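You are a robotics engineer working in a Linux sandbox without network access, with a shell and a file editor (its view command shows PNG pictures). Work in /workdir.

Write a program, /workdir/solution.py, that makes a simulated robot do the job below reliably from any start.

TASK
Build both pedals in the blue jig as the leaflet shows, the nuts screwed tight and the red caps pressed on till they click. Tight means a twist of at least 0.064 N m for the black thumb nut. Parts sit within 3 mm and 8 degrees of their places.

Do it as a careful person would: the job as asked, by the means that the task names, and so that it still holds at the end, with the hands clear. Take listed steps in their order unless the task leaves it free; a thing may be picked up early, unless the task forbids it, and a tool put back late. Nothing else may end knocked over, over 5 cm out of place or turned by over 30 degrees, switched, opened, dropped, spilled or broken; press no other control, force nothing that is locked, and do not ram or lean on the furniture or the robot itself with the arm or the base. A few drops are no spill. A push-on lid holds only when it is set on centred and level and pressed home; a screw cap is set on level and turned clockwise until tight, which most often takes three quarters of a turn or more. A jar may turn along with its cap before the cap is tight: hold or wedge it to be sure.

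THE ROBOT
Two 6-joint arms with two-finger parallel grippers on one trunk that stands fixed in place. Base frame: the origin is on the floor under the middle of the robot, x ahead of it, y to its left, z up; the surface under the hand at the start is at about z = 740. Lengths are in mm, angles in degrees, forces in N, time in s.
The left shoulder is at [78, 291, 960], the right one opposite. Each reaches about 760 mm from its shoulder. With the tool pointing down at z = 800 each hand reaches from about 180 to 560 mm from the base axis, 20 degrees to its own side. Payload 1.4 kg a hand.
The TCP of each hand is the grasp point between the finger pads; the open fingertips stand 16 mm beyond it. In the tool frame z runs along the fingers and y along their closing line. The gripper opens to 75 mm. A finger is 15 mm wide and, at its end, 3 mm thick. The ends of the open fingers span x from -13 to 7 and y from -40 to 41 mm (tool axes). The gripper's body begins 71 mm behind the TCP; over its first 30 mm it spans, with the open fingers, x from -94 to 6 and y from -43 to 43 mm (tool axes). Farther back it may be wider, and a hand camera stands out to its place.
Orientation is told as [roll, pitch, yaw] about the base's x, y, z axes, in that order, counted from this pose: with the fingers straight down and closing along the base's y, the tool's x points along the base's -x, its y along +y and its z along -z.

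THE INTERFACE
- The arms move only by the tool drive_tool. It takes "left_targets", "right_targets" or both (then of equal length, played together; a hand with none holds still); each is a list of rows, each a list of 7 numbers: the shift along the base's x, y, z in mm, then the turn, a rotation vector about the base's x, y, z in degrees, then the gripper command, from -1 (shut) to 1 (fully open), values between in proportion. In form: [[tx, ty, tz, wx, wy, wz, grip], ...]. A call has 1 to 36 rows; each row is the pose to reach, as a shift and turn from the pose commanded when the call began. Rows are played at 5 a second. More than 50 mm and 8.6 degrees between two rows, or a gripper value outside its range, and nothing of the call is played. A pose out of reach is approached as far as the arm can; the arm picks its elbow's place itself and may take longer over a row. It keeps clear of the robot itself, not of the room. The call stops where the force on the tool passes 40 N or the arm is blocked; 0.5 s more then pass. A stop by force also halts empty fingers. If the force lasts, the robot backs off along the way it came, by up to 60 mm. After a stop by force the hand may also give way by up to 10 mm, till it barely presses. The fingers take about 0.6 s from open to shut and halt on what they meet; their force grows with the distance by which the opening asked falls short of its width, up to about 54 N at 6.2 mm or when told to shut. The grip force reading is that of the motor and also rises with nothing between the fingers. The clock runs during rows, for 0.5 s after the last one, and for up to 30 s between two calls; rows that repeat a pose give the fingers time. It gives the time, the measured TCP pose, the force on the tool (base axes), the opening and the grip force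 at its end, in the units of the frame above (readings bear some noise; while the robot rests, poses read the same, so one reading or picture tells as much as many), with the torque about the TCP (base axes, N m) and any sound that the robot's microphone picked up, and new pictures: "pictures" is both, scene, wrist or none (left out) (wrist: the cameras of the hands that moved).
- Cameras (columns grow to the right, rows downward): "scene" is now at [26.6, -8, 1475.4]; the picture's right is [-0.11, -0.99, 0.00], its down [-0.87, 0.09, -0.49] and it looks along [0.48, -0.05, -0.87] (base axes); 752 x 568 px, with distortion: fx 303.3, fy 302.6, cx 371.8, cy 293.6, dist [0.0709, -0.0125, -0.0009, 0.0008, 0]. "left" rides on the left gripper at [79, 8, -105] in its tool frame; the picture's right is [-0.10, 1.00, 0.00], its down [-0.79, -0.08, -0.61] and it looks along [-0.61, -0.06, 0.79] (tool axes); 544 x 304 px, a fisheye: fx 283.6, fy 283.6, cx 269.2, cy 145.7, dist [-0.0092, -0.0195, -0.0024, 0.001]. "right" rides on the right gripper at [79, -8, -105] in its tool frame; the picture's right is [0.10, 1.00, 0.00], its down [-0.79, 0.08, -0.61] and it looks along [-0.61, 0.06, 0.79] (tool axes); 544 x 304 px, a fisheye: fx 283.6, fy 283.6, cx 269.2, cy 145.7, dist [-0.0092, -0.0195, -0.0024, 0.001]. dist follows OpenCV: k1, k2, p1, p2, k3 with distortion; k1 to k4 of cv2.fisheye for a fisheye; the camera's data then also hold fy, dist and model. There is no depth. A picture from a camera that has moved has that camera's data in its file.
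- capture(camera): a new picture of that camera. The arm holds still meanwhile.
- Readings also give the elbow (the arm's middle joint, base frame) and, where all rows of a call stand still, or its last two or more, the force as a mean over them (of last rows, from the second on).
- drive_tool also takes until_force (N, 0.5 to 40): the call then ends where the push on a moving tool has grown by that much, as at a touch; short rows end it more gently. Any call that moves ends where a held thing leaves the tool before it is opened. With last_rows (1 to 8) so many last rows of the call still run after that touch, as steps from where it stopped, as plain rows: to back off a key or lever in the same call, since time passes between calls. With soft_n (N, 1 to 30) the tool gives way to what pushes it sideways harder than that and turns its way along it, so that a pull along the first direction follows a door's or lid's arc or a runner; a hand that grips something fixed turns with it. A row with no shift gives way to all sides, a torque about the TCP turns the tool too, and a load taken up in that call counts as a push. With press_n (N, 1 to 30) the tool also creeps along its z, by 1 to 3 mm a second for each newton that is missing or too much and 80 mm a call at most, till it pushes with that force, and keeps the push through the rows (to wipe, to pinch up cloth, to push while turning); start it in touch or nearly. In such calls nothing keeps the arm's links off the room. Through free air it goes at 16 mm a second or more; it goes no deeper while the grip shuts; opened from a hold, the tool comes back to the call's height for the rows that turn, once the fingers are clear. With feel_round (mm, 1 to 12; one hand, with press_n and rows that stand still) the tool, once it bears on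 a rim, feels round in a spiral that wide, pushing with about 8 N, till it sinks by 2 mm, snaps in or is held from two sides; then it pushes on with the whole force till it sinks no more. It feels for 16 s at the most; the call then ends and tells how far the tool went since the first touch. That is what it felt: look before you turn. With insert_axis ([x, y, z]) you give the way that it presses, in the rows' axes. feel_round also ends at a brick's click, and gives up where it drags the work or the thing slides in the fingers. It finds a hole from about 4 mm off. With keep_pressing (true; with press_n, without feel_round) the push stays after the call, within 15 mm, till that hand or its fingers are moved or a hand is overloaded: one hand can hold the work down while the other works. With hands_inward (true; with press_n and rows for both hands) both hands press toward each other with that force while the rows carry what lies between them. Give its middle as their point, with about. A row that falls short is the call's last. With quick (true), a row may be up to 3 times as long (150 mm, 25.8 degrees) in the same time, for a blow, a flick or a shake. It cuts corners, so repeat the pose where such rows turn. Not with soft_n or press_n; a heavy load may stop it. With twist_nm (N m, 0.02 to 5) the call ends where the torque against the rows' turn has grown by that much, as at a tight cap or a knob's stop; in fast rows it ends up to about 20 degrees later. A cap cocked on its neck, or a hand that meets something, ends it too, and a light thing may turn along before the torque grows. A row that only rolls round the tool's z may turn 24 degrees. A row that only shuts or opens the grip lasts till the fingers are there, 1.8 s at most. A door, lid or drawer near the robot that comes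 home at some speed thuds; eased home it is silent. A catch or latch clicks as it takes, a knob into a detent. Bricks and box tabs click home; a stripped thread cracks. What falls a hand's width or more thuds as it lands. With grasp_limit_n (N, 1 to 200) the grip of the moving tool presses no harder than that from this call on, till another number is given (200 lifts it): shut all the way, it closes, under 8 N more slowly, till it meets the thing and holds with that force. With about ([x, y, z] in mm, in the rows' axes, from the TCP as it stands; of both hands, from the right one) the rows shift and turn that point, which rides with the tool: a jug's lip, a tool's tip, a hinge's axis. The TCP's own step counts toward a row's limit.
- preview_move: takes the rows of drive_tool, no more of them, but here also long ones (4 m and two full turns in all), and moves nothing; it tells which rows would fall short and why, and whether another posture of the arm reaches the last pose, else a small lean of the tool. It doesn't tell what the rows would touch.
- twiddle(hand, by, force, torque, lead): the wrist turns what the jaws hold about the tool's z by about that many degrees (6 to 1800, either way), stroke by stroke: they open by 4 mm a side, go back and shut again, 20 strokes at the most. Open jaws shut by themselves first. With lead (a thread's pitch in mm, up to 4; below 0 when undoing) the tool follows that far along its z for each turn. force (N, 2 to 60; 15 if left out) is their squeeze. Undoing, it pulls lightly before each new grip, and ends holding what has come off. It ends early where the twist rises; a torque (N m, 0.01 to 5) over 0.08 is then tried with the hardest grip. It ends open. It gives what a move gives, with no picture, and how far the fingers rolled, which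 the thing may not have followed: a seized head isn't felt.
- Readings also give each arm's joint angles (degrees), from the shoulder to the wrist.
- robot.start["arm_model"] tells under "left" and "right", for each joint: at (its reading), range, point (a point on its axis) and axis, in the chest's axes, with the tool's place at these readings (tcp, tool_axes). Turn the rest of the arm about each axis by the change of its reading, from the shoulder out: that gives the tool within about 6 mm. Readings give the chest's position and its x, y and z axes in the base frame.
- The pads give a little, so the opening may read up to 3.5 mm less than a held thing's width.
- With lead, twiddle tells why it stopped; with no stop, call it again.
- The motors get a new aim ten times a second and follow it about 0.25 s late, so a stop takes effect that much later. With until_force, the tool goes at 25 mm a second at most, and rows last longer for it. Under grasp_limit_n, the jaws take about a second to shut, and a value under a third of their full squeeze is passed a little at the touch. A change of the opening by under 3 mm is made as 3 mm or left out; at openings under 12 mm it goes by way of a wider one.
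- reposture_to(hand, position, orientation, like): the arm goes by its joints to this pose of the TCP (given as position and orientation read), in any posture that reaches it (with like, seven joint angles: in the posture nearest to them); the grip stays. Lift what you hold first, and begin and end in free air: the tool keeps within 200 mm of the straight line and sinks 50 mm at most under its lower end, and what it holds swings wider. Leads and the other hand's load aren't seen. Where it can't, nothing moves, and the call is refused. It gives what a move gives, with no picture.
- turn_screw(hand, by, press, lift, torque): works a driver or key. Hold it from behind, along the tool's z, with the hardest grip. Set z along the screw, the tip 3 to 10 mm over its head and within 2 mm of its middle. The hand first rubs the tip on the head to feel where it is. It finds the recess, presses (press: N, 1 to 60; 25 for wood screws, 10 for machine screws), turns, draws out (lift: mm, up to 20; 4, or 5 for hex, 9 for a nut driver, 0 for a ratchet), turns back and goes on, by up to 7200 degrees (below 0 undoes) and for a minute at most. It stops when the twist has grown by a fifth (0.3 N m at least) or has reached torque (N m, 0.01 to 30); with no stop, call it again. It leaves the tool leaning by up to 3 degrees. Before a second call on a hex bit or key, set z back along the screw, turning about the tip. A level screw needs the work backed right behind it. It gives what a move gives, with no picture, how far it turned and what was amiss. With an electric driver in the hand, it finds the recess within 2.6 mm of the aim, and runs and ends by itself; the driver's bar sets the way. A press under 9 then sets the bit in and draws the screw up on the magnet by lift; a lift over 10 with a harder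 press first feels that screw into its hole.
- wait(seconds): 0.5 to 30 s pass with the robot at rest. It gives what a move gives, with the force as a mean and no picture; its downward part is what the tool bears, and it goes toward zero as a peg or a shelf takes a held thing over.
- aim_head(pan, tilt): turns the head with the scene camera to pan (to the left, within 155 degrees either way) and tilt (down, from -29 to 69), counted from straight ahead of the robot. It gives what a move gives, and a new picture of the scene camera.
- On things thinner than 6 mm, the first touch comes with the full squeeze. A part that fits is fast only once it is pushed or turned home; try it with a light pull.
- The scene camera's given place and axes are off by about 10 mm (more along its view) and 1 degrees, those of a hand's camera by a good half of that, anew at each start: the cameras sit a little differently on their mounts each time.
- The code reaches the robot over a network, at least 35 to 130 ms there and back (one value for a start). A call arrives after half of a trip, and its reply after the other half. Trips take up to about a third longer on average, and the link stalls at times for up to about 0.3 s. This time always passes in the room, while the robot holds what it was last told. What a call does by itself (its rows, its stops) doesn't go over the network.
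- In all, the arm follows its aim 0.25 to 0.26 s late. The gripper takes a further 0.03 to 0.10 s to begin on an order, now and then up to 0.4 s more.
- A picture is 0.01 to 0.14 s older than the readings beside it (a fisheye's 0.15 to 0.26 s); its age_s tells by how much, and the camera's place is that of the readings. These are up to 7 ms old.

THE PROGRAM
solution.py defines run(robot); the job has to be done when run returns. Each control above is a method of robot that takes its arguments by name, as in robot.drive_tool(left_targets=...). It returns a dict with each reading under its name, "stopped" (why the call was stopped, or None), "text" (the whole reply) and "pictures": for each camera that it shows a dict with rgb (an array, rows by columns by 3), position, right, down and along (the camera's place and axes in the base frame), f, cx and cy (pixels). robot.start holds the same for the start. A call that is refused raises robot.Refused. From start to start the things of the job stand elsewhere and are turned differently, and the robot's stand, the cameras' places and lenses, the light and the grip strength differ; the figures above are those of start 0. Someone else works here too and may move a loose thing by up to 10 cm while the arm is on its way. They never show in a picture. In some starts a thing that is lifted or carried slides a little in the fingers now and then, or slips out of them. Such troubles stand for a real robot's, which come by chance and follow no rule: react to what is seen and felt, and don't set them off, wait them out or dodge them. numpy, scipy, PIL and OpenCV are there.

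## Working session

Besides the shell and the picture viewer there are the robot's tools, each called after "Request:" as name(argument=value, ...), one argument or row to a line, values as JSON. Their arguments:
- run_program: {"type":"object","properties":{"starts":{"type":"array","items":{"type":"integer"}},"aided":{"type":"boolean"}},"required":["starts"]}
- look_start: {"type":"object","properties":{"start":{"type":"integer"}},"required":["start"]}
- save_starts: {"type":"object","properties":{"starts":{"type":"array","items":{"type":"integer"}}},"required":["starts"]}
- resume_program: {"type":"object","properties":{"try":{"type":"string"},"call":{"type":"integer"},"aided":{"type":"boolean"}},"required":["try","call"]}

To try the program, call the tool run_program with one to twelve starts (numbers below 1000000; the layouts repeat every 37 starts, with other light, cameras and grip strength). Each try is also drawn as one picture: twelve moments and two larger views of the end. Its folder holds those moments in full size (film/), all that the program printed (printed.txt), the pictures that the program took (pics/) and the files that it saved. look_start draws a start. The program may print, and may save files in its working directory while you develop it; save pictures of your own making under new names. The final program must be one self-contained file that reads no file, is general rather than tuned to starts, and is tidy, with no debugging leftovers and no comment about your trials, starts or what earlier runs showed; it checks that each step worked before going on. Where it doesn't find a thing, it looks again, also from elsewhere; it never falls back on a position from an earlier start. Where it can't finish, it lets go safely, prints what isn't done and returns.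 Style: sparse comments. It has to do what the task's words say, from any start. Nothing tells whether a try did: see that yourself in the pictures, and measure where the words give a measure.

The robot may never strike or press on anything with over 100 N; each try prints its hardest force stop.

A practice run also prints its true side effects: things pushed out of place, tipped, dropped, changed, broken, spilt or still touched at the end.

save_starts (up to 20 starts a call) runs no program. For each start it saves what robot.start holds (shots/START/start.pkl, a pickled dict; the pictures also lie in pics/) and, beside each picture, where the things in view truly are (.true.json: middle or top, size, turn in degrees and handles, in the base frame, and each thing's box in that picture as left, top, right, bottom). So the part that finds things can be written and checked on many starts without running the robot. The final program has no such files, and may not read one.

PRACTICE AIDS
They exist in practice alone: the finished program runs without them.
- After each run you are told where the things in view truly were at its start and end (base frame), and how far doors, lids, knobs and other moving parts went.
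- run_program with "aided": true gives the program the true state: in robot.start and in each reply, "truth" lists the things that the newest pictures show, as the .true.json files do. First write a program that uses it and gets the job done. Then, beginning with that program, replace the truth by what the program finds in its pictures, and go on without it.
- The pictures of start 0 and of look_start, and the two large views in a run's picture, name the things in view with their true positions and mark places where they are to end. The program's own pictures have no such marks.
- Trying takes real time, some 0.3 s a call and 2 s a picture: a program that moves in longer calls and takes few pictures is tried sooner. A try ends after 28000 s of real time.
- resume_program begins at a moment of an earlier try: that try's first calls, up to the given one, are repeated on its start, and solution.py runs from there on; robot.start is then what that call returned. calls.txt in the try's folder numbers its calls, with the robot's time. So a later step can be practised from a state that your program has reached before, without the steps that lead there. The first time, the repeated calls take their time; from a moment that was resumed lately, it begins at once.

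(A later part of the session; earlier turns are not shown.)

```bash
cd /workdir; cat src/h_work.py
```

```text
SQUEEZE = {'seal': 14, 'cap': 22, 'body': 42}
GRIP_FORCE = 30
GIVE = {'seal': 7}  # how far a part squashes between the fingertips
HOPS = [(0, 0, 0), (0.7, 0, 0), (-0.7, 0, 0), (0, 0.6, 3), (0, -0.6, -3), (1.4, 0, 0), (-1.4, 0, 0), (0.7, 0.6, -5), (-0.7, -0.6, 5),
        (2.2, 0, 0), (-2.2, 0, 0)]  # away from the shoulder, across, turn
SPOTS = [(50, 0)] + [(x, s * y) for x, y in ((55, 70), (55, 125), (45, 190), (45, 250), (150, 168), (175, 265)) for s in (1, -1)]


def ground_axes(hand):
    """Level directions away from the shoulder and across."""
    away = unit((hand.pose.p - hand.cell.base.local(hand.arm.points[0])) * (1, 1, 0))
    return np.array([away, np.cross(Z, away)])


def follow(cell, view, part):
    """Where the held part no longer shows as expected, finds how it has slid in the fingers."""
    pose, rest, cov, shown, pads = part.pose, part.rest, part.cov, max(part.shown, 10), Z * 7
    best, slid = part.found + 0.13, None
    part.cov = hinged(pads - pose.p, (3, 0.3, 3), (1.5, 8, 3))
    for slide, degrees in itertools.product((0, 4, -4, 8, 13), (0, 10, -10)):
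        part.pose = pose.turned(turn(Y, degrees), pads).shifted(-view.pose.R[2] * slide)
        fit([view], cell.scene(), [part], only=[part], reaches=(8, 5, 3, 2))
        score = part.found * min(1, part.shown / shown)
        if score > max(best, 0.55):
            best, slid = score, part.pose
    if slid: say('    SLID', f6(slid.minus(pose)), '%.2f' % best) #DEV
    part.pose, part.rest, part.cov = slid or pose, slid or rest, cov


def watch(cell, hand, *free, learn=True):
    """A look that also keeps track of what the hand holds."""
    view = cell.look(hand, *free, learn=learn)
    if learn and hand.load is not None and hand.load.found < 0.75:
        follow(cell, view, hand.load)
    return view


def line_up(cell, hand, goal, free, tolerance, tries=4):
    """Looks and corrects till the tool stands at goal(). Only the way across is trimmed finely: the arm does not hold the others."""
    for k in range(tries):
        watch(cell, hand, *free)
        miss = hand.pose.minus(goal())
        away, across = ground_axes(hand) @ miss[:3]
        say('    miss %.1f %.1f %.1f' % (away, across, miss[2]), f1(np.degrees(miss[3:])), st(hand)) #DEV
        near = abs(across) < tolerance and abs(away) < tolerance + 1.2 and abs(miss[2]) < 2.6
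        if near and np.degrees(np.linalg.norm(miss[3:5])) < 1.5 and abs(np.degrees(miss[5])) < 3 or k == tries - 1:
            break
        if not hand.reaches(goal(), 0) or hand.drive([goal()], pace=1.2 if np.linalg.norm(miss[:3]) < 5 else 4, trim=0.25)['stopped']:
            raise Trouble('the %s hand cannot line up' % hand.side)


def pick(cell, part, leg):
    hand, grip = leg.hand, leg.grip
    held = part.pose.inv() @ leg.source @ grip.pose
    say('pick', part.kind, f1(part.pose.p), show(leg), stamp(cell)) #DEV

    def goal():
        return (part.pose @ held).shifted(Z * (2.5 if grip.shallow else -0.7))

    cell.travel(hand, goal().shifted(leg.approach), grip.opening)
    cell.look(hand, part)
    if part.shown > 10 and part.found < 0.22:
        part.trusted = False
        raise Trouble('the %s is not where it was' % part.kind)
    hand.drive([goal().shifted(leg.approach * share) for share in (0.85, 0)], pace=7, dwell=2)
    line_up(cell, hand, goal, [part], 1.0, 3)
    if np.linalg.norm(hand.pose.p - goal().p) < 5:
        if grip.shallow:
            hand.drive([goal().shifted(-Z * 5)], pace=1.5, dwell=2, trim=0.25, loose=True)
            say('  floor', f6(hand.pose.minus(part.pose @ held)), st(hand)) #DEV
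        hand.drive([hand.pose], 0, dwell=6, loose=True, grasp_limit_n=SQUEEZE.get(part.kind, GRIP_FORCE))
        say('  shut', st(hand)) #DEV
    if not -GIVE.get(part.kind, 4) < hand.gap - grip.width < 1.5:
        part.trusted = False
        hand.drive([], grip.opening, dwell=3)
        hand.drive([hand.pose.shifted(leg.approach)], pace=7)
        raise Trouble('the fingers did not get the %s' % part.kind)
    pose = hand.pose.inv() @ part.pose @ held @ grip.pose.inv()
    pose = pose.shifted(-Y * (pose @ grip.point)[1])
    part.put(pose, hinged(pose.R @ grip.point, (0.6, 0.3, 0.6), (1, 2, 1.5)), hand)
    part.solids, part.waiting = SHADED.get(part.kind, part.solids), False
    hand.load, hand.width = part, hand.gap
    hand.drive([hand.pose.shifted(Z * part.rise)], pace=7, loose=True)
    watch(cell, hand, part)
    part.rest = part.pose


def tool_for(part, target, like):
    """The tool's pose that brings the held part to the target; a round part keeps the hand as near to `like` as it can."""
    if part.kind in SYMMETRY:
        return target @ part.pose.inv()
    R = swing(like.R @ part.pose.axis, target.axis) @ like.R
    return Pose(target.p - R @ part.pose.p, R)


def spots_for(part, room, rests, waiting=False):
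    """Free places on the board. A part that is to wait there must not stand in front of the jig."""
    shape, points, stops = Silhouette(part.kind, [], []), room.points[room.points[:, 2] > 1], []
    for place, (cost, rest) in itertools.product(SPOTS, enumerate(rests)):
        ready = part.kind not in STRAYS or rest[2, 2] > 0.9 and (not waiting or part.kind == 'cap' or place[0] > 100)
        cost += 10 * sum(np.linalg.norm(place - other[:2]) < 70 for other in part.shunned)
        for yaw in range(0, SYMMETRY.get(part.kind, 1) if abs(rest[2, 2]) > 0.9 else 360, 30):
            pose = shape.resting(place, turn(Z, yaw) @ rest, 0)
            near = pose.local(points)
            near = near[np.linalg.norm(near - shape.middle, axis=1) < shape.radius + 12]
            if not len(near) or min(solid.distance(near).min() for solid in part.solids) > 9:
                stops.append(Stop(pose, 10, range(7 if part.kind in RINGS else 1), cost, ready))
    return stops


def set_down(cell, part, leg):
    hand, like = leg.hand, leg.target @ leg.grip.pose
    say('set down', part.kind, f1(leg.target.p), f1(leg.target.axis), stamp(cell)) #DEV

    def tool(height):
        return tool_for(part, leg.target.shifted(Z * height), like)

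    cell.travel(hand, tool(leg.drop + 18))
    line_up(cell, hand, lambda: tool(leg.drop + 12), [part], 2.5, 2)
    hand.drive([tool(leg.drop - 2.5)], pace=2.5, dwell=2, loose=True)
    say('  down', f6(where(part).minus(leg.target)), st(hand)) #DEV
    hand.release()
    part.trusted = False
    hand.drive([hand.pose.shifted(leg.retreat)], pace=7, loose=True)
    hunt(cell, part)
    part.waiting = leg.stop.ready and np.linalg.norm(part.pose.p - leg.target.p) < 15


def put_away(cell, hand):
    """Stands what the hand holds on a free spot."""
    part, tool = hand.load, hand.load.pose.inv()
    grip, room = Grip(tool @ (0.3, 0, 6), tool.R, hand.width + 1, 6, 0), Room(cell.obstacles())
    for rests in (RESTS[part.kind][:1], RESTS[part.kind]):
        for leg in Router([hand], [grip], part, room, Stop(where(part), None), spots_for(part, room, rests)).legs():
            return set_down(cell, part, leg)
    raise Trouble('there is no place for the %s' % part.kind)


def route(cell, part, others, later=None):
    """The carries that take a part to its seat. With the room as it will be `later`, the last one begins where the part can wait."""
    room, best = Room(others), []
    ready = part.waiting if later else part.kind not in STRAYS or part.pose.axis[2] > 0.9
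    start, goal = Stop(part.pose, part.rise, ready=ready), part.seat.stop(later)
    for most, rests in enumerate([(), RESTS[part.kind][:1], RESTS[part.kind]], 1):
        if ready or rests:
            spots = spots_for(part, room, rests, bool(later))
            legs = Router(cell.hands, grips_of(part.kind), part, room, start, [goal], spots).legs(most)
            best = min(best, legs, key=cost_of)
            if cost_of(best) < 8 * most:
                break
    return best


def cost_of(legs):
    return legs[0].cost if legs else np.inf


def blocker(cell, part, legs, later, busy):
    """A loose part that has to be moved before this one, if any."""
    seated = Thing(part.kind, part.solids, part.seat.home)

    def distance(other):
        return min(np.linalg.norm((other.pose.p - end.pose.p)[:2]) for end in (part, seated))

    loose = [other for other in cell.parts if other.kind in STRAYS and not other.done and not (legs and other.stuck)]
    near = sorted((other for other in loose if other not in busy and distance(other) < 230), key=distance)
    for other in near:
        if apart(other, seated) < 3 or part.kind not in STRAYS and apart(other, part) < 3:
            return other
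    if cost_of(legs) > 7 * len(legs):
        for other in near:
            if cost_of(route(cell, part, cell.obstacles(part, other), later)) < cost_of(legs) - 4:
                return other
    if near and not legs and route(cell, part, cell.obstacles(part, *near), later):
        return near[0]


def bring(cell, part, later=None, busy=()):
    """Clears the way and sets the part down as often as needed till one carry takes it to its seat; gives that carry."""
    busy = [*busy, part]
    for _ in range(6):
        legs = route(cell, part, cell.obstacles(part), later)
        say('route', part.kind, ' > '.join(map(show, legs)), '%.1f' % cost_of(legs), 'to wait' * bool(later), stamp(cell)) #DEV
        if later and len(legs) == 1:
            return legs[0]
        other = blocker(cell, part, legs, later, busy)
        if other:
            say('in the way', other.kind, f1(other.pose.p)) #DEV
            other.waiting = False
            other.shunned.append(other.pose.p)
            bring(cell, other, later=Room(outlook(cell, other)), busy=busy)
        elif len(legs) == 1:
            return legs[0]
        elif legs:
            with noted(part, legs[0]):
                pick(cell, part, legs[0])
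                set_down(cell, part, legs[0])
        else:
            break
    part.trusted, part.stuck = False, True
    raise Trouble('there is no way to carry the %s' % part.kind)


@contextlib.contextmanager
def noted(part, leg):
    """Notes the hand and grip of a carry that fails, so that the next plan prefers others."""
    try:
        yield
    except Trouble:
        part.tried.append((leg.hand, leg.grip))
        raise


def outlook(cell, part):
    """The obstacles as they will stand when the part's turn comes."""
    step = list(STEPS).index
    built = [other for other in cell.parts if other is not part and step(other.kind) <= step(part.kind)]
    return cell.obstacles(part, *built) + [Thing(other.kind, other.solids, other.seat.home) for other in built]
```

```bash
cd /workdir; cat src/i_steps.py src/z_run.py
```

```text
STEPS = {  # the leaflet's order: height of the foot, heights to let go at, edges on the way down (height, how true the aim must be)
    'spindle': (4, [0], [(16, 0.5), (11, 0), (4.7, 0)]),
    'seal': (24, range(0, 50, 4), [(100, 0.8)]),
    'large bearing': (28, range(0, 50, 4), [(96, 0.8)]),
    'body': (28, [0], [(96, 0.8), (89, 0), (10, 0.5), (7, 0)]),
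    'small bearing': (102, range(14), [(22, 0.35), (13, 0)]),
    'bush': (108, range(14), [(16, 0.35), (7, 0)]),
    'nut': (115.6, [3], [(8.4, 0.35)]),
    'cap': (104, [3], [(23, 0.8), (7, 0.5)]),
    'reflector': (42, range(0, 22, 2), [(52, 0.3)])}
TOES = {'seal': 14, 'large bearing': 14, 'small bearing': 9, 'bush': 8.5, 'cap': 9}  # the fingers' gap when their tips press
DIMMED = ('seal', 'bush', 'cap', 'reflector')  # these look much darker in the hand's shadow
TIGHT = 0.13  # N m, with a margin over what is asked


class Seat:
    """Where a part belongs. The pedal tells which of its parts are in place, by kind."""

    def __init__(self, kind, y, pedal):
        height, self.drops, self.edges = STEPS[kind]
        self.kind, self.home, self.pedal = kind, Pose((JIG_X, y, height)), pedal

    @property
    def guides(self):
        return [self.pedal[kind] for kind in ('body', 'spindle') if kind in self.pedal][:1]

    def lean(self):
        """How the pedal stands off its ideal place."""
        return next((guide.pose @ guide.seat.home.inv() for guide in self.guides), Pose())

    def stop(self, room):
        return Stop(self.home, self.edges[0][0] + 5, self.drops, room=room, drop_cost=0.2 if self.kind == 'seal' else 0.04)

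    def offset(self, part):
        return (self.lean() @ self.home).local(where(part) @ part.skin.mean(0)) - part.skin.mean(0)

    def holds(self, part):
        x, y, z = self.offset(part)
        down = part.snapped if self.kind == 'cap' else z < (7 if self.kind == 'nut' else 1.8)
        return part.trusted and part.hand is None and np.hypot(x, y) < 2 and down

    def caught(self, part):
        """Whether the part is on the pedal, but has yet to be pushed home."""
        x, y, z = self.offset(part)
        on = part.trusted and part.hand is None and np.hypot(x, y) < 2.5 and z < self.edges[-1 if self.kind == 'cap' else 0][0] - 1.5
        return on and self.kind in TOES and not self.holds(part)

    def find(self, cell, part, view):
        """Looks for the part in this seat, or caught above it."""
        best, pose, last, top = 0.35 + 0.03 * min(len(part.tried), 4), None, part.pose, self.edges[0][0]
        heights = np.arange(5.5 if self.kind == 'nut' else 0, top + 3, 2.5)
        part.trusted = True
        for height, part.shade in itertools.product(heights, (0.45, 1) if self.kind in DIMMED else (1,)):
            part.put((self.lean() @ self.home).shifted(Z * height), spread((0.4, 0.4, 1.5), 2))
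            fit([view], cell.scene(), [part], only=[part], reaches=(4, 2, 2))
            score = part.found * min(1, part.shown / 8)
            if score > best and self.offset(part)[2] > -1.8:
                best, pose = score, part.pose
                if score > 0.45 and self.holds(part):
                    break
        part.put(pose or last, spread(0.5, 1.5))
        part.trusted, part.shade, part.misses, part.rise = pose is not None, 1.0, 0, top + 8 - self.offset(part)[2]
        say('  in seat', part.kind, f1(self.offset(part)), '%.2f' % best, part.shown, part.trusted) #DEV
        return part.trusted

    def take(self, part):
        part.put(self.home, hinged(Z * (10 - self.home.p[2]), (0.25, 0.25, 0.1), (0.35, 0.35, 1)))
        part.done, self.pedal[self.kind] = True, part


def held_at(part, leg, height, hop=(0, 0, 0)):
    """The tool's pose that holds the part so high above its seat."""
    target = (part.seat.lean() @ leg.target).shifted(Z * height + np.array(hop[:2]) @ ground_axes(leg.hand))
    return tool_for(part, Pose(target.p, turn(Z, hop[2]) @ target.R), leg.target @ leg.grip.pose)


def work_in(hand, part, level):
    """By turns taps and rocks the held part on the edge that it stands on, till it has sunk to this level."""
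    start, foot = hand.pose, where(part).p
    for k in range(6):
        if part.seat.offset(part)[2] < level:
            break
        if k % 2:
            poses = [start.turned(turn(turn(Z, 45 * i) @ X, 1.8 + k / 4), foot).shifted(-Z * 5) for i in range(12)]
        else:
            poses = [start.shifted(turn(Z, 55 * i) @ X * (0.8 + i / 8) - Z * depth) for i in range(3 * k, 3 * k + 6) for depth in (-1, 5.5)]
        hand.drive(poses + [start.shifted(-Z * 4.5)], dwell=0, loose=True)
        say('  work in', k, '%.1f' % part.seat.offset(part)[2], st(hand)) #DEV


def lower(cell, part, leg, end):
    """Lowers the held part toward its seat; where it lands on an edge it is lifted and aimed anew."""
    hand, seat, hops = leg.hand, part.seat, iter(HOPS)
    cell.travel(hand, held_at(part, leg, seat.edges[0][0] + 16))
    for edge, tolerance in [(edge, tolerance) for edge, tolerance in seat.edges if edge > end]:
        hop, inner = (0, 0, 0), not tolerance
        while True:
            if tolerance:
                if seat.offset(part)[2] > edge + 25:
                    hand.drive([held_at(part, leg, edge + 12)], pace=8, dwell=0, loose=True)
                hand.drive([held_at(part, leg, edge + 5.5, hop)], pace=3)
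                line_up(cell, hand, lambda: held_at(part, leg, edge + 5.5, hop), [part, *seat.guides], tolerance)
            hand.drive([held_at(part, leg, max(edge - 6, end - 1.5), hop)], pace=2, dwell=2, loose=True)
            if inner:
                work_in(hand, part, max(edge - 3.2, end - 0.2))
            height = seat.offset(part)[2]
            if edge < end + 2:
                break
            if height > edge - 3.2:
                view = watch(cell, hand, part, learn=False)
                height = seat.offset(part)[2] + view.pose.p[2] - hand.pose.p[2]
            say('  edge %.0f at %.1f' % (edge, height), f1(ground_axes(hand) @ seat.offset(part)), st(hand)) #DEV
            if height < edge - 1.2:
                break
            hop, tolerance = next(hops, None), 0.35
            hand.drive([hand.pose.shifted(Z * (9 if hop else seat.edges[0][0] + 12 - height))], pace=5, dwell=0, loose=True)
            if hop is None:
                raise Trouble('the %s does not go on' % part.kind)
    if seat.offset(part)[2] > end:
        room, bulk = Room(cell.obstacles()), hand.shape(leg.grip.opening)
        end = next((drop for drop in seat.drops if drop >= end and room.clearance(held_at(part, leg, drop), bulk) > 0.5), end)
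        hand.drive([held_at(part, leg, end - 1.5)], pace=8 if edge - end > 20 else 2, dwell=2, loose=True)
    say('  lowered', f1(seat.offset(part)), st(hand)) #DEV


def pusher(cell, part, rise):
    """A hand, and its pose in the pedal's frame when the fingertips have pushed the part home."""
    top, room, options = part.seat.home @ (Z * part.skin[:, 2].max()), Room(cell.obstacles(part)), []
    for hand, heading, tilt in itertools.product(cell.hands, range(-135, 136, 15), range(-15, 46, 5)):
        R = attitude(heading, tilt)
        pose = Pose(top - R @ (0.3 + np.clip(tilt, -6, 6), 0, 14), R)
        cost = hand.reach(pose.p + np.outer((-10, rise), Z), np.array([R, R]))[1].mean() + ((tilt - 5) / 25) ** 2
        options.append((cost + hand.parked + np.linalg.norm(pose.minus(hand.pose)[3:]) / 2, hand, pose))
    for cost, hand, pose in sorted(options, key=lambda option: option[0]):
        bulk = hand.shape(TOES[part.kind] + 8)
        if np.isfinite(cost) and all(room.clearance(pose.shifted(Z * z), bulk) > 2 for z in np.arange(3, rise, 10)):
            return hand, pose
    raise Trouble('no hand can push the %s home' % part.kind)


def push_home(cell, part):
    """Bears on the part with the fingertips, harder and harder: on a ring till it is down, on a cap till it snaps."""
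    seat, gap, cap = part.seat, TOES[part.kind], part.kind == 'cap'
    height, rise = seat.offset(part)[2], max(18, 136 - seat.home.p[2] - part.skin[:, 2].max())
    hand, pose = pusher(cell, part, rise)
    say('push', part.kind, hand.side, hd(pose.R), 'h %.1f' % height, stamp(cell)) #DEV

    def above(height):
        return (seat.lean() @ pose).shifted(Z * height)

    cell.travel(hand, above(rise), gap + 8)
    hand.drive([above(height + 6)], pace=8)
    line_up(cell, hand, lambda: above(height + 6), seat.guides, 0.8, 2)
    hand.drive([above(height + 3)] * 5 + [above(height)], gap, pace=1.5, loose=True)
    rest, drift, hand.sounds = above(0), np.zeros(6), ''
    for force in range(6, 36, 4) if cap else (6, 10, 14, 18):
        aim = hand.pressing(above(np.clip(hand.pose.p[2] - rest.p[2], 0, height)), force).moved(-drift)
        around = [aim.shifted(turn(Z, a) @ X * force / 4) for a in range(0, 360, 45) if force > 6 and not cap]
        hand.drive([aim, *around, aim], pace=3, loose=True)
        drift += 0.7 * hand.pose.minus(rest) * (1, 1, 0, 1, 1, 0)
        say('  press', force, f6(hand.pose.minus(rest)), st(hand), hand.sounds) #DEV
        part.snapped = cap and ('snap' in hand.sounds or 'click' in hand.sounds)
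        if part.snapped or hand.pose.p[2] < rest.p[2] + (-7 if cap else 0.5):
            break
    hand.drive([hand.pose, above(height + 4)], pace=5, dwell=0, loose=True)
    hand.drive([], 2 * part.skin[:, 0].max() + 2 * SPARE, dwell=1)
    seat.find(cell, part, cell.look(hand))
    hand.drive([above(rise)], pace=10, loose=True)


def widest_sweep(cell, nut, options):
    """Of these hands and grips, the one that turns the nut farthest in a stroke, and its headings, clockwise."""
    room, sweeps = Room(cell.obstacles(nut)), []
    headings = np.arange(176, -180, -4)
    for hand, grip in options:
        poses = [Pose(nut.seat.home.p, turn(Z, heading)) @ grip.pose for heading in headings]
        cost = hand.reach(np.array([pose.p for pose in poses]), np.array([pose.R for pose in poses]))[1]
        clear = [c < 1.4 and hand.reaches(pose.shifted(Z * 26)) and room.clearance(pose, hand.shape(grip.opening)) > 2
                 for pose, c in zip(poses, cost)]
        for free, run in itertools.groupby(range(len(poses)), clear.__getitem__):
            run = headings[list(run)][:56]
            if free and len(run) > 4:
                sweeps.append((len(run) - 3 * awkwardness(poses[0].R[None])[0] - 2 * hand.parked, hand, grip, run[::2]))
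    return max(sweeps, key=lambda sweep: sweep[0], default=(0, None, None, []))[1:]


def start_thread(cell, nut, leg):
    """Sets the held nut on the spindle and gives it its first turn."""
    headings = widest_sweep(cell, nut, [(leg.hand, leg.grip)])[2][1:]
    say('  first stroke', headings[:1], headings[-1:]) #DEV
    if len(headings):
        leg.target = Pose(leg.target.p, turn(Z, headings[0]))
    lower(cell, nut, leg, leg.drop)
    if len(headings):
        first, centre = held_at(nut, leg, 4), nut.seat.lean() @ nut.seat.home.p
        leg.hand.drive([first.turned(turn(Z, heading - headings[0]), centre) for heading in headings], twist_nm=0.1)


def tighten(cell, nut):
    """Turns the nut in strokes, the hand circling it, till the twist has twice stopped the hand with the nut down."""
    seat, grips = nut.seat, [grip for grip in grips_of('nut') if not grip.cost]
    hand, grip, headings = widest_sweep(cell, nut, itertools.product(cell.hands, grips))
    if hand is None:
        raise Trouble('no hand can turn the nut')
    say('tighten', hand.side, hd(grip.pose.R), headings[0], headings[-1], stamp(cell)) #DEV
    height, firm = seat.offset(nut)[2], 0

    def circle(headings, sink=0.0):
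        centre = seat.lean() @ seat.home.p + Z * (height - sink)
        return [Pose(centre, turn(Z, heading)) @ grip.pose for heading in headings]

    cell.travel(hand, circle(headings[:1], -24)[0], grip.opening)
    cell.look(hand, *seat.guides)
    hand.drive(circle(headings[:1]), pace=7)
    for _ in range(3200 // (headings[0] - headings[-1]) + 4):
        nut.put((seat.lean() @ seat.home).shifted(Z * height), spread((0.3, 0.3, 0.6), 1))
        cell.look(hand, nut, *seat.guides)
        height = max(seat.offset(nut)[2], -0.5)
        hand.drive(circle(headings[:1]), 0, dwell=4, grasp_limit_n=45 if firm else GRIP_FORCE)
        gripped = abs(hand.gap - grip.width) < 2.5
        reply = hand.drive(circle(headings[1:], 1.2 if height > 5 else 0.5), twist_nm=TIGHT if firm else 0.09) if gripped else {}
        stopped = 'torque' in (reply.get('stopped') or '')
        passed = headings[headings > (hand.pose @ grip.pose.inv()).yaw - 4]
        say('  stroke h %.1f firm %d stopped %d after %d' % (height, firm, stopped, 8 * len(passed)), st(hand), f1(100 * np.array(reply.get(hand.side + '_moment', 0)))) #DEV
        hand.drive([], grip.opening, dwell=1)
        tight = gripped and height < 2 and (firm and stopped and len(passed) < 7 or firm > 3)
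        if tight or not gripped:
            break
        firm = firm + 1 if stopped or height < 0.2 else 0
        height -= 8 * len(passed) / 360 * (not stopped)
        hand.drive(circle(passed[::-1]))
    hand.drive([hand.pose.shifted(Z * 24)], pace=8)
    if not tight:
        nut.trusted = False
        raise Trouble('the nut does not get tight')


def fit_in(cell, part, leg):
    hand, seat = leg.hand, part.seat
    if part.kind == 'nut':
        start_thread(cell, part, leg)
    else:
        lower(cell, part, leg, leg.drop)
    hand.release()
    part.put(seat.lean() @ seat.home, spread(0.5, 1.5))
    if part.kind == 'reflector':
        body = seat.pedal['body']
        side = body.pose.local(seat.home.p)[1]
        body.solids = [solid for solid in body.solids if solid.seen or solid.centre[1] * side < 0]
    seat.find(cell, part, cell.look(hand))
    clear = max(leg.retreat[2], seat.edges[0][0] + 14 - leg.drop if part.kind in RINGS else 0)
    hand.drive([hand.pose.shifted(np.r_[leg.retreat[:2], clear])], pace=10, loose=True)


def relocate(cell, part, view=None):
    """Finds a part again; if it was last at its seat, there first."""
    seat, views = part.seat, []
    if seat and np.hypot(*seat.offset(part)[:2]) < 30:
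        part.trusted = False
        for height in (5, seat.edges[0][0], 5):
            views.append(glance(cell, seat.home.p + Z * height, views))
            if seat.find(cell, part, views[-1]):
                return
    hunt(cell, part, view)


def recover(cell):
    """Frees the hands, and finds again whatever is not where it was thought to be."""
    view = survey(cell) if cell.adrift else None
    for hand in cell.hands:
        if hand.load is not None:
            put_away(cell, hand)
    for part in cell.parts:
        if not part.trusted or part.misses > 1:
            relocate(cell, part, view)


def survey(cell):
    """Finds the board, shows it to both hands, and gives the head's view of it."""
    base, view = overview(cell)
    cell.settle(base)
    cell.adrift = False
    say('base', f1(base.p), '%.1f' % base.yaw) #DEV
    for hand, side in zip(cell.hands, (1, -1)):
        hand.P[19:25, 19:25] += np.diag(hand.SPREADS[19:25] ** 2) * (np.trace(hand.P[19:22, 19:22]) < 200)
        glance(cell, np.array([75, 60 * side, 0.0]), hands=[hand])
    return view


def allot(cell):
    """Gives each part a seat, the leftmost part of a kind the leftmost seat."""
    if cell.parts[0].seat: return #DEV
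    pedals = {y: {} for y in (-SOCKET_Y, SOCKET_Y)}
    for kind in STEPS:
        offsets = (-CHANNEL_Y, CHANNEL_Y) if kind == 'reflector' else (0,)
        parts = sorted((part for part in cell.parts if part.kind == kind), key=lambda part: (part.pose @ part.skin.mean(0))[1])
        for part, (y, offset) in zip(parts, itertools.product(pedals, offsets)):
            part.seat = Seat(kind, y + offset, pedals[y])


def fetch_early(cell, part):
    """Moves a part to where it can wait, if the growing pedals would make it hard to get at."""
    later = outlook(cell, part)
    cost = cost_of(route(cell, part, later))
    say('later', part.kind, f1(part.pose.p), '%.1f' % cost, stamp(cell)) #DEV
    if cost > 9 and (np.isinf(cost) or cost_of(route(cell, part, cell.obstacles(part), later=Room(later))) < cost - 2):
        bring(cell, part, later=Room(later))


def install(cell, part):
    if not part.seat.holds(part) and (part.pushes > 1 or not part.seat.caught(part)):
        part.pushes = 0
        leg = bring(cell, part)
        with noted(part, leg):
            pick(cell, part, leg)
            fit_in(cell, part, leg)
    if not part.trusted:
        relocate(cell, part)
    if part.seat.caught(part):
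        part.pushes += 1
        push_home(cell, part)
    if not part.trusted:
        relocate(cell, part)
    if not part.seat.holds(part):
        raise Trouble('the %s did not reach its seat' % part.kind)
    if part.kind == 'nut':
        tighten(cell, part)
    part.seat.take(part)


def persist(cell, step, *arguments, tries=6):
    for k in range(tries):
        try:
            recover(cell)
            return step(cell, *arguments)
        except cell.mishaps as trouble:
            if not isinstance(trouble, Trouble): import traceback; say(traceback.format_exc()) #DEV
            print('Trying again:' if k < tries - 1 else 'Giving up:', trouble)
            say('TROUBLE', trouble, stamp(cell)) #DEV
    raise Trouble('a step failed %d times' % tries)


def build(cell):
    persist(cell, allot)
    checkpoint(cell) #DEV
    for part in cell.parts:
        if part.kind in STRAYS:
            if any(other.done for other in cell.parts): break #DEV
            with contextlib.suppress(Trouble):
                persist(cell, fetch_early, part, tries=3)
    for k, kind in enumerate(STEPS):
        parts = [part for part in cell.parts if part.kind == kind]
        for part in sorted(parts, key=lambda part: part.seat.home.p[1], reverse=k % 2 == 1):
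            if part.done: continue #DEV
            persist(cell, install, part)
            checkpoint(cell) #DEV


def withdraw(cell):
    """Sets down whatever is still held, and takes the hands out of the way."""
    for hand in cell.hands:
        with contextlib.suppress(*cell.mishaps):
            if hand.load is not None:
                put_away(cell, hand)
        with contextlib.suppress(*cell.mishaps):
            if hand.load is not None:
                hand.drive([hand.pose.shifted(-Z * (hand.pose.p[2] + THICKNESS))], pace=5, until_force=6)
                hand.release()
                hand.drive([hand.pose.shifted(Z * 60)], pace=8)
    for hand in cell.hands:
        with contextlib.suppress(*cell.mishaps):
            cell.park(hand)


def run(robot):
    robot = Counted(robot) #DEV
    cell = Cell(robot)
    if STATE: cell = resume(robot._r) #DEV
    try:
        build(cell)
    except Trouble as trouble:
        print('Stopped:', trouble)
    finally:
        withdraw(cell)
    missing = [part.kind for part in cell.parts if not part.done]
    print('Not fitted: ' + ', '.join(missing) if missing else 'Both pedals are built.')
    say('END', missing, stamp(cell)) #DEV
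```

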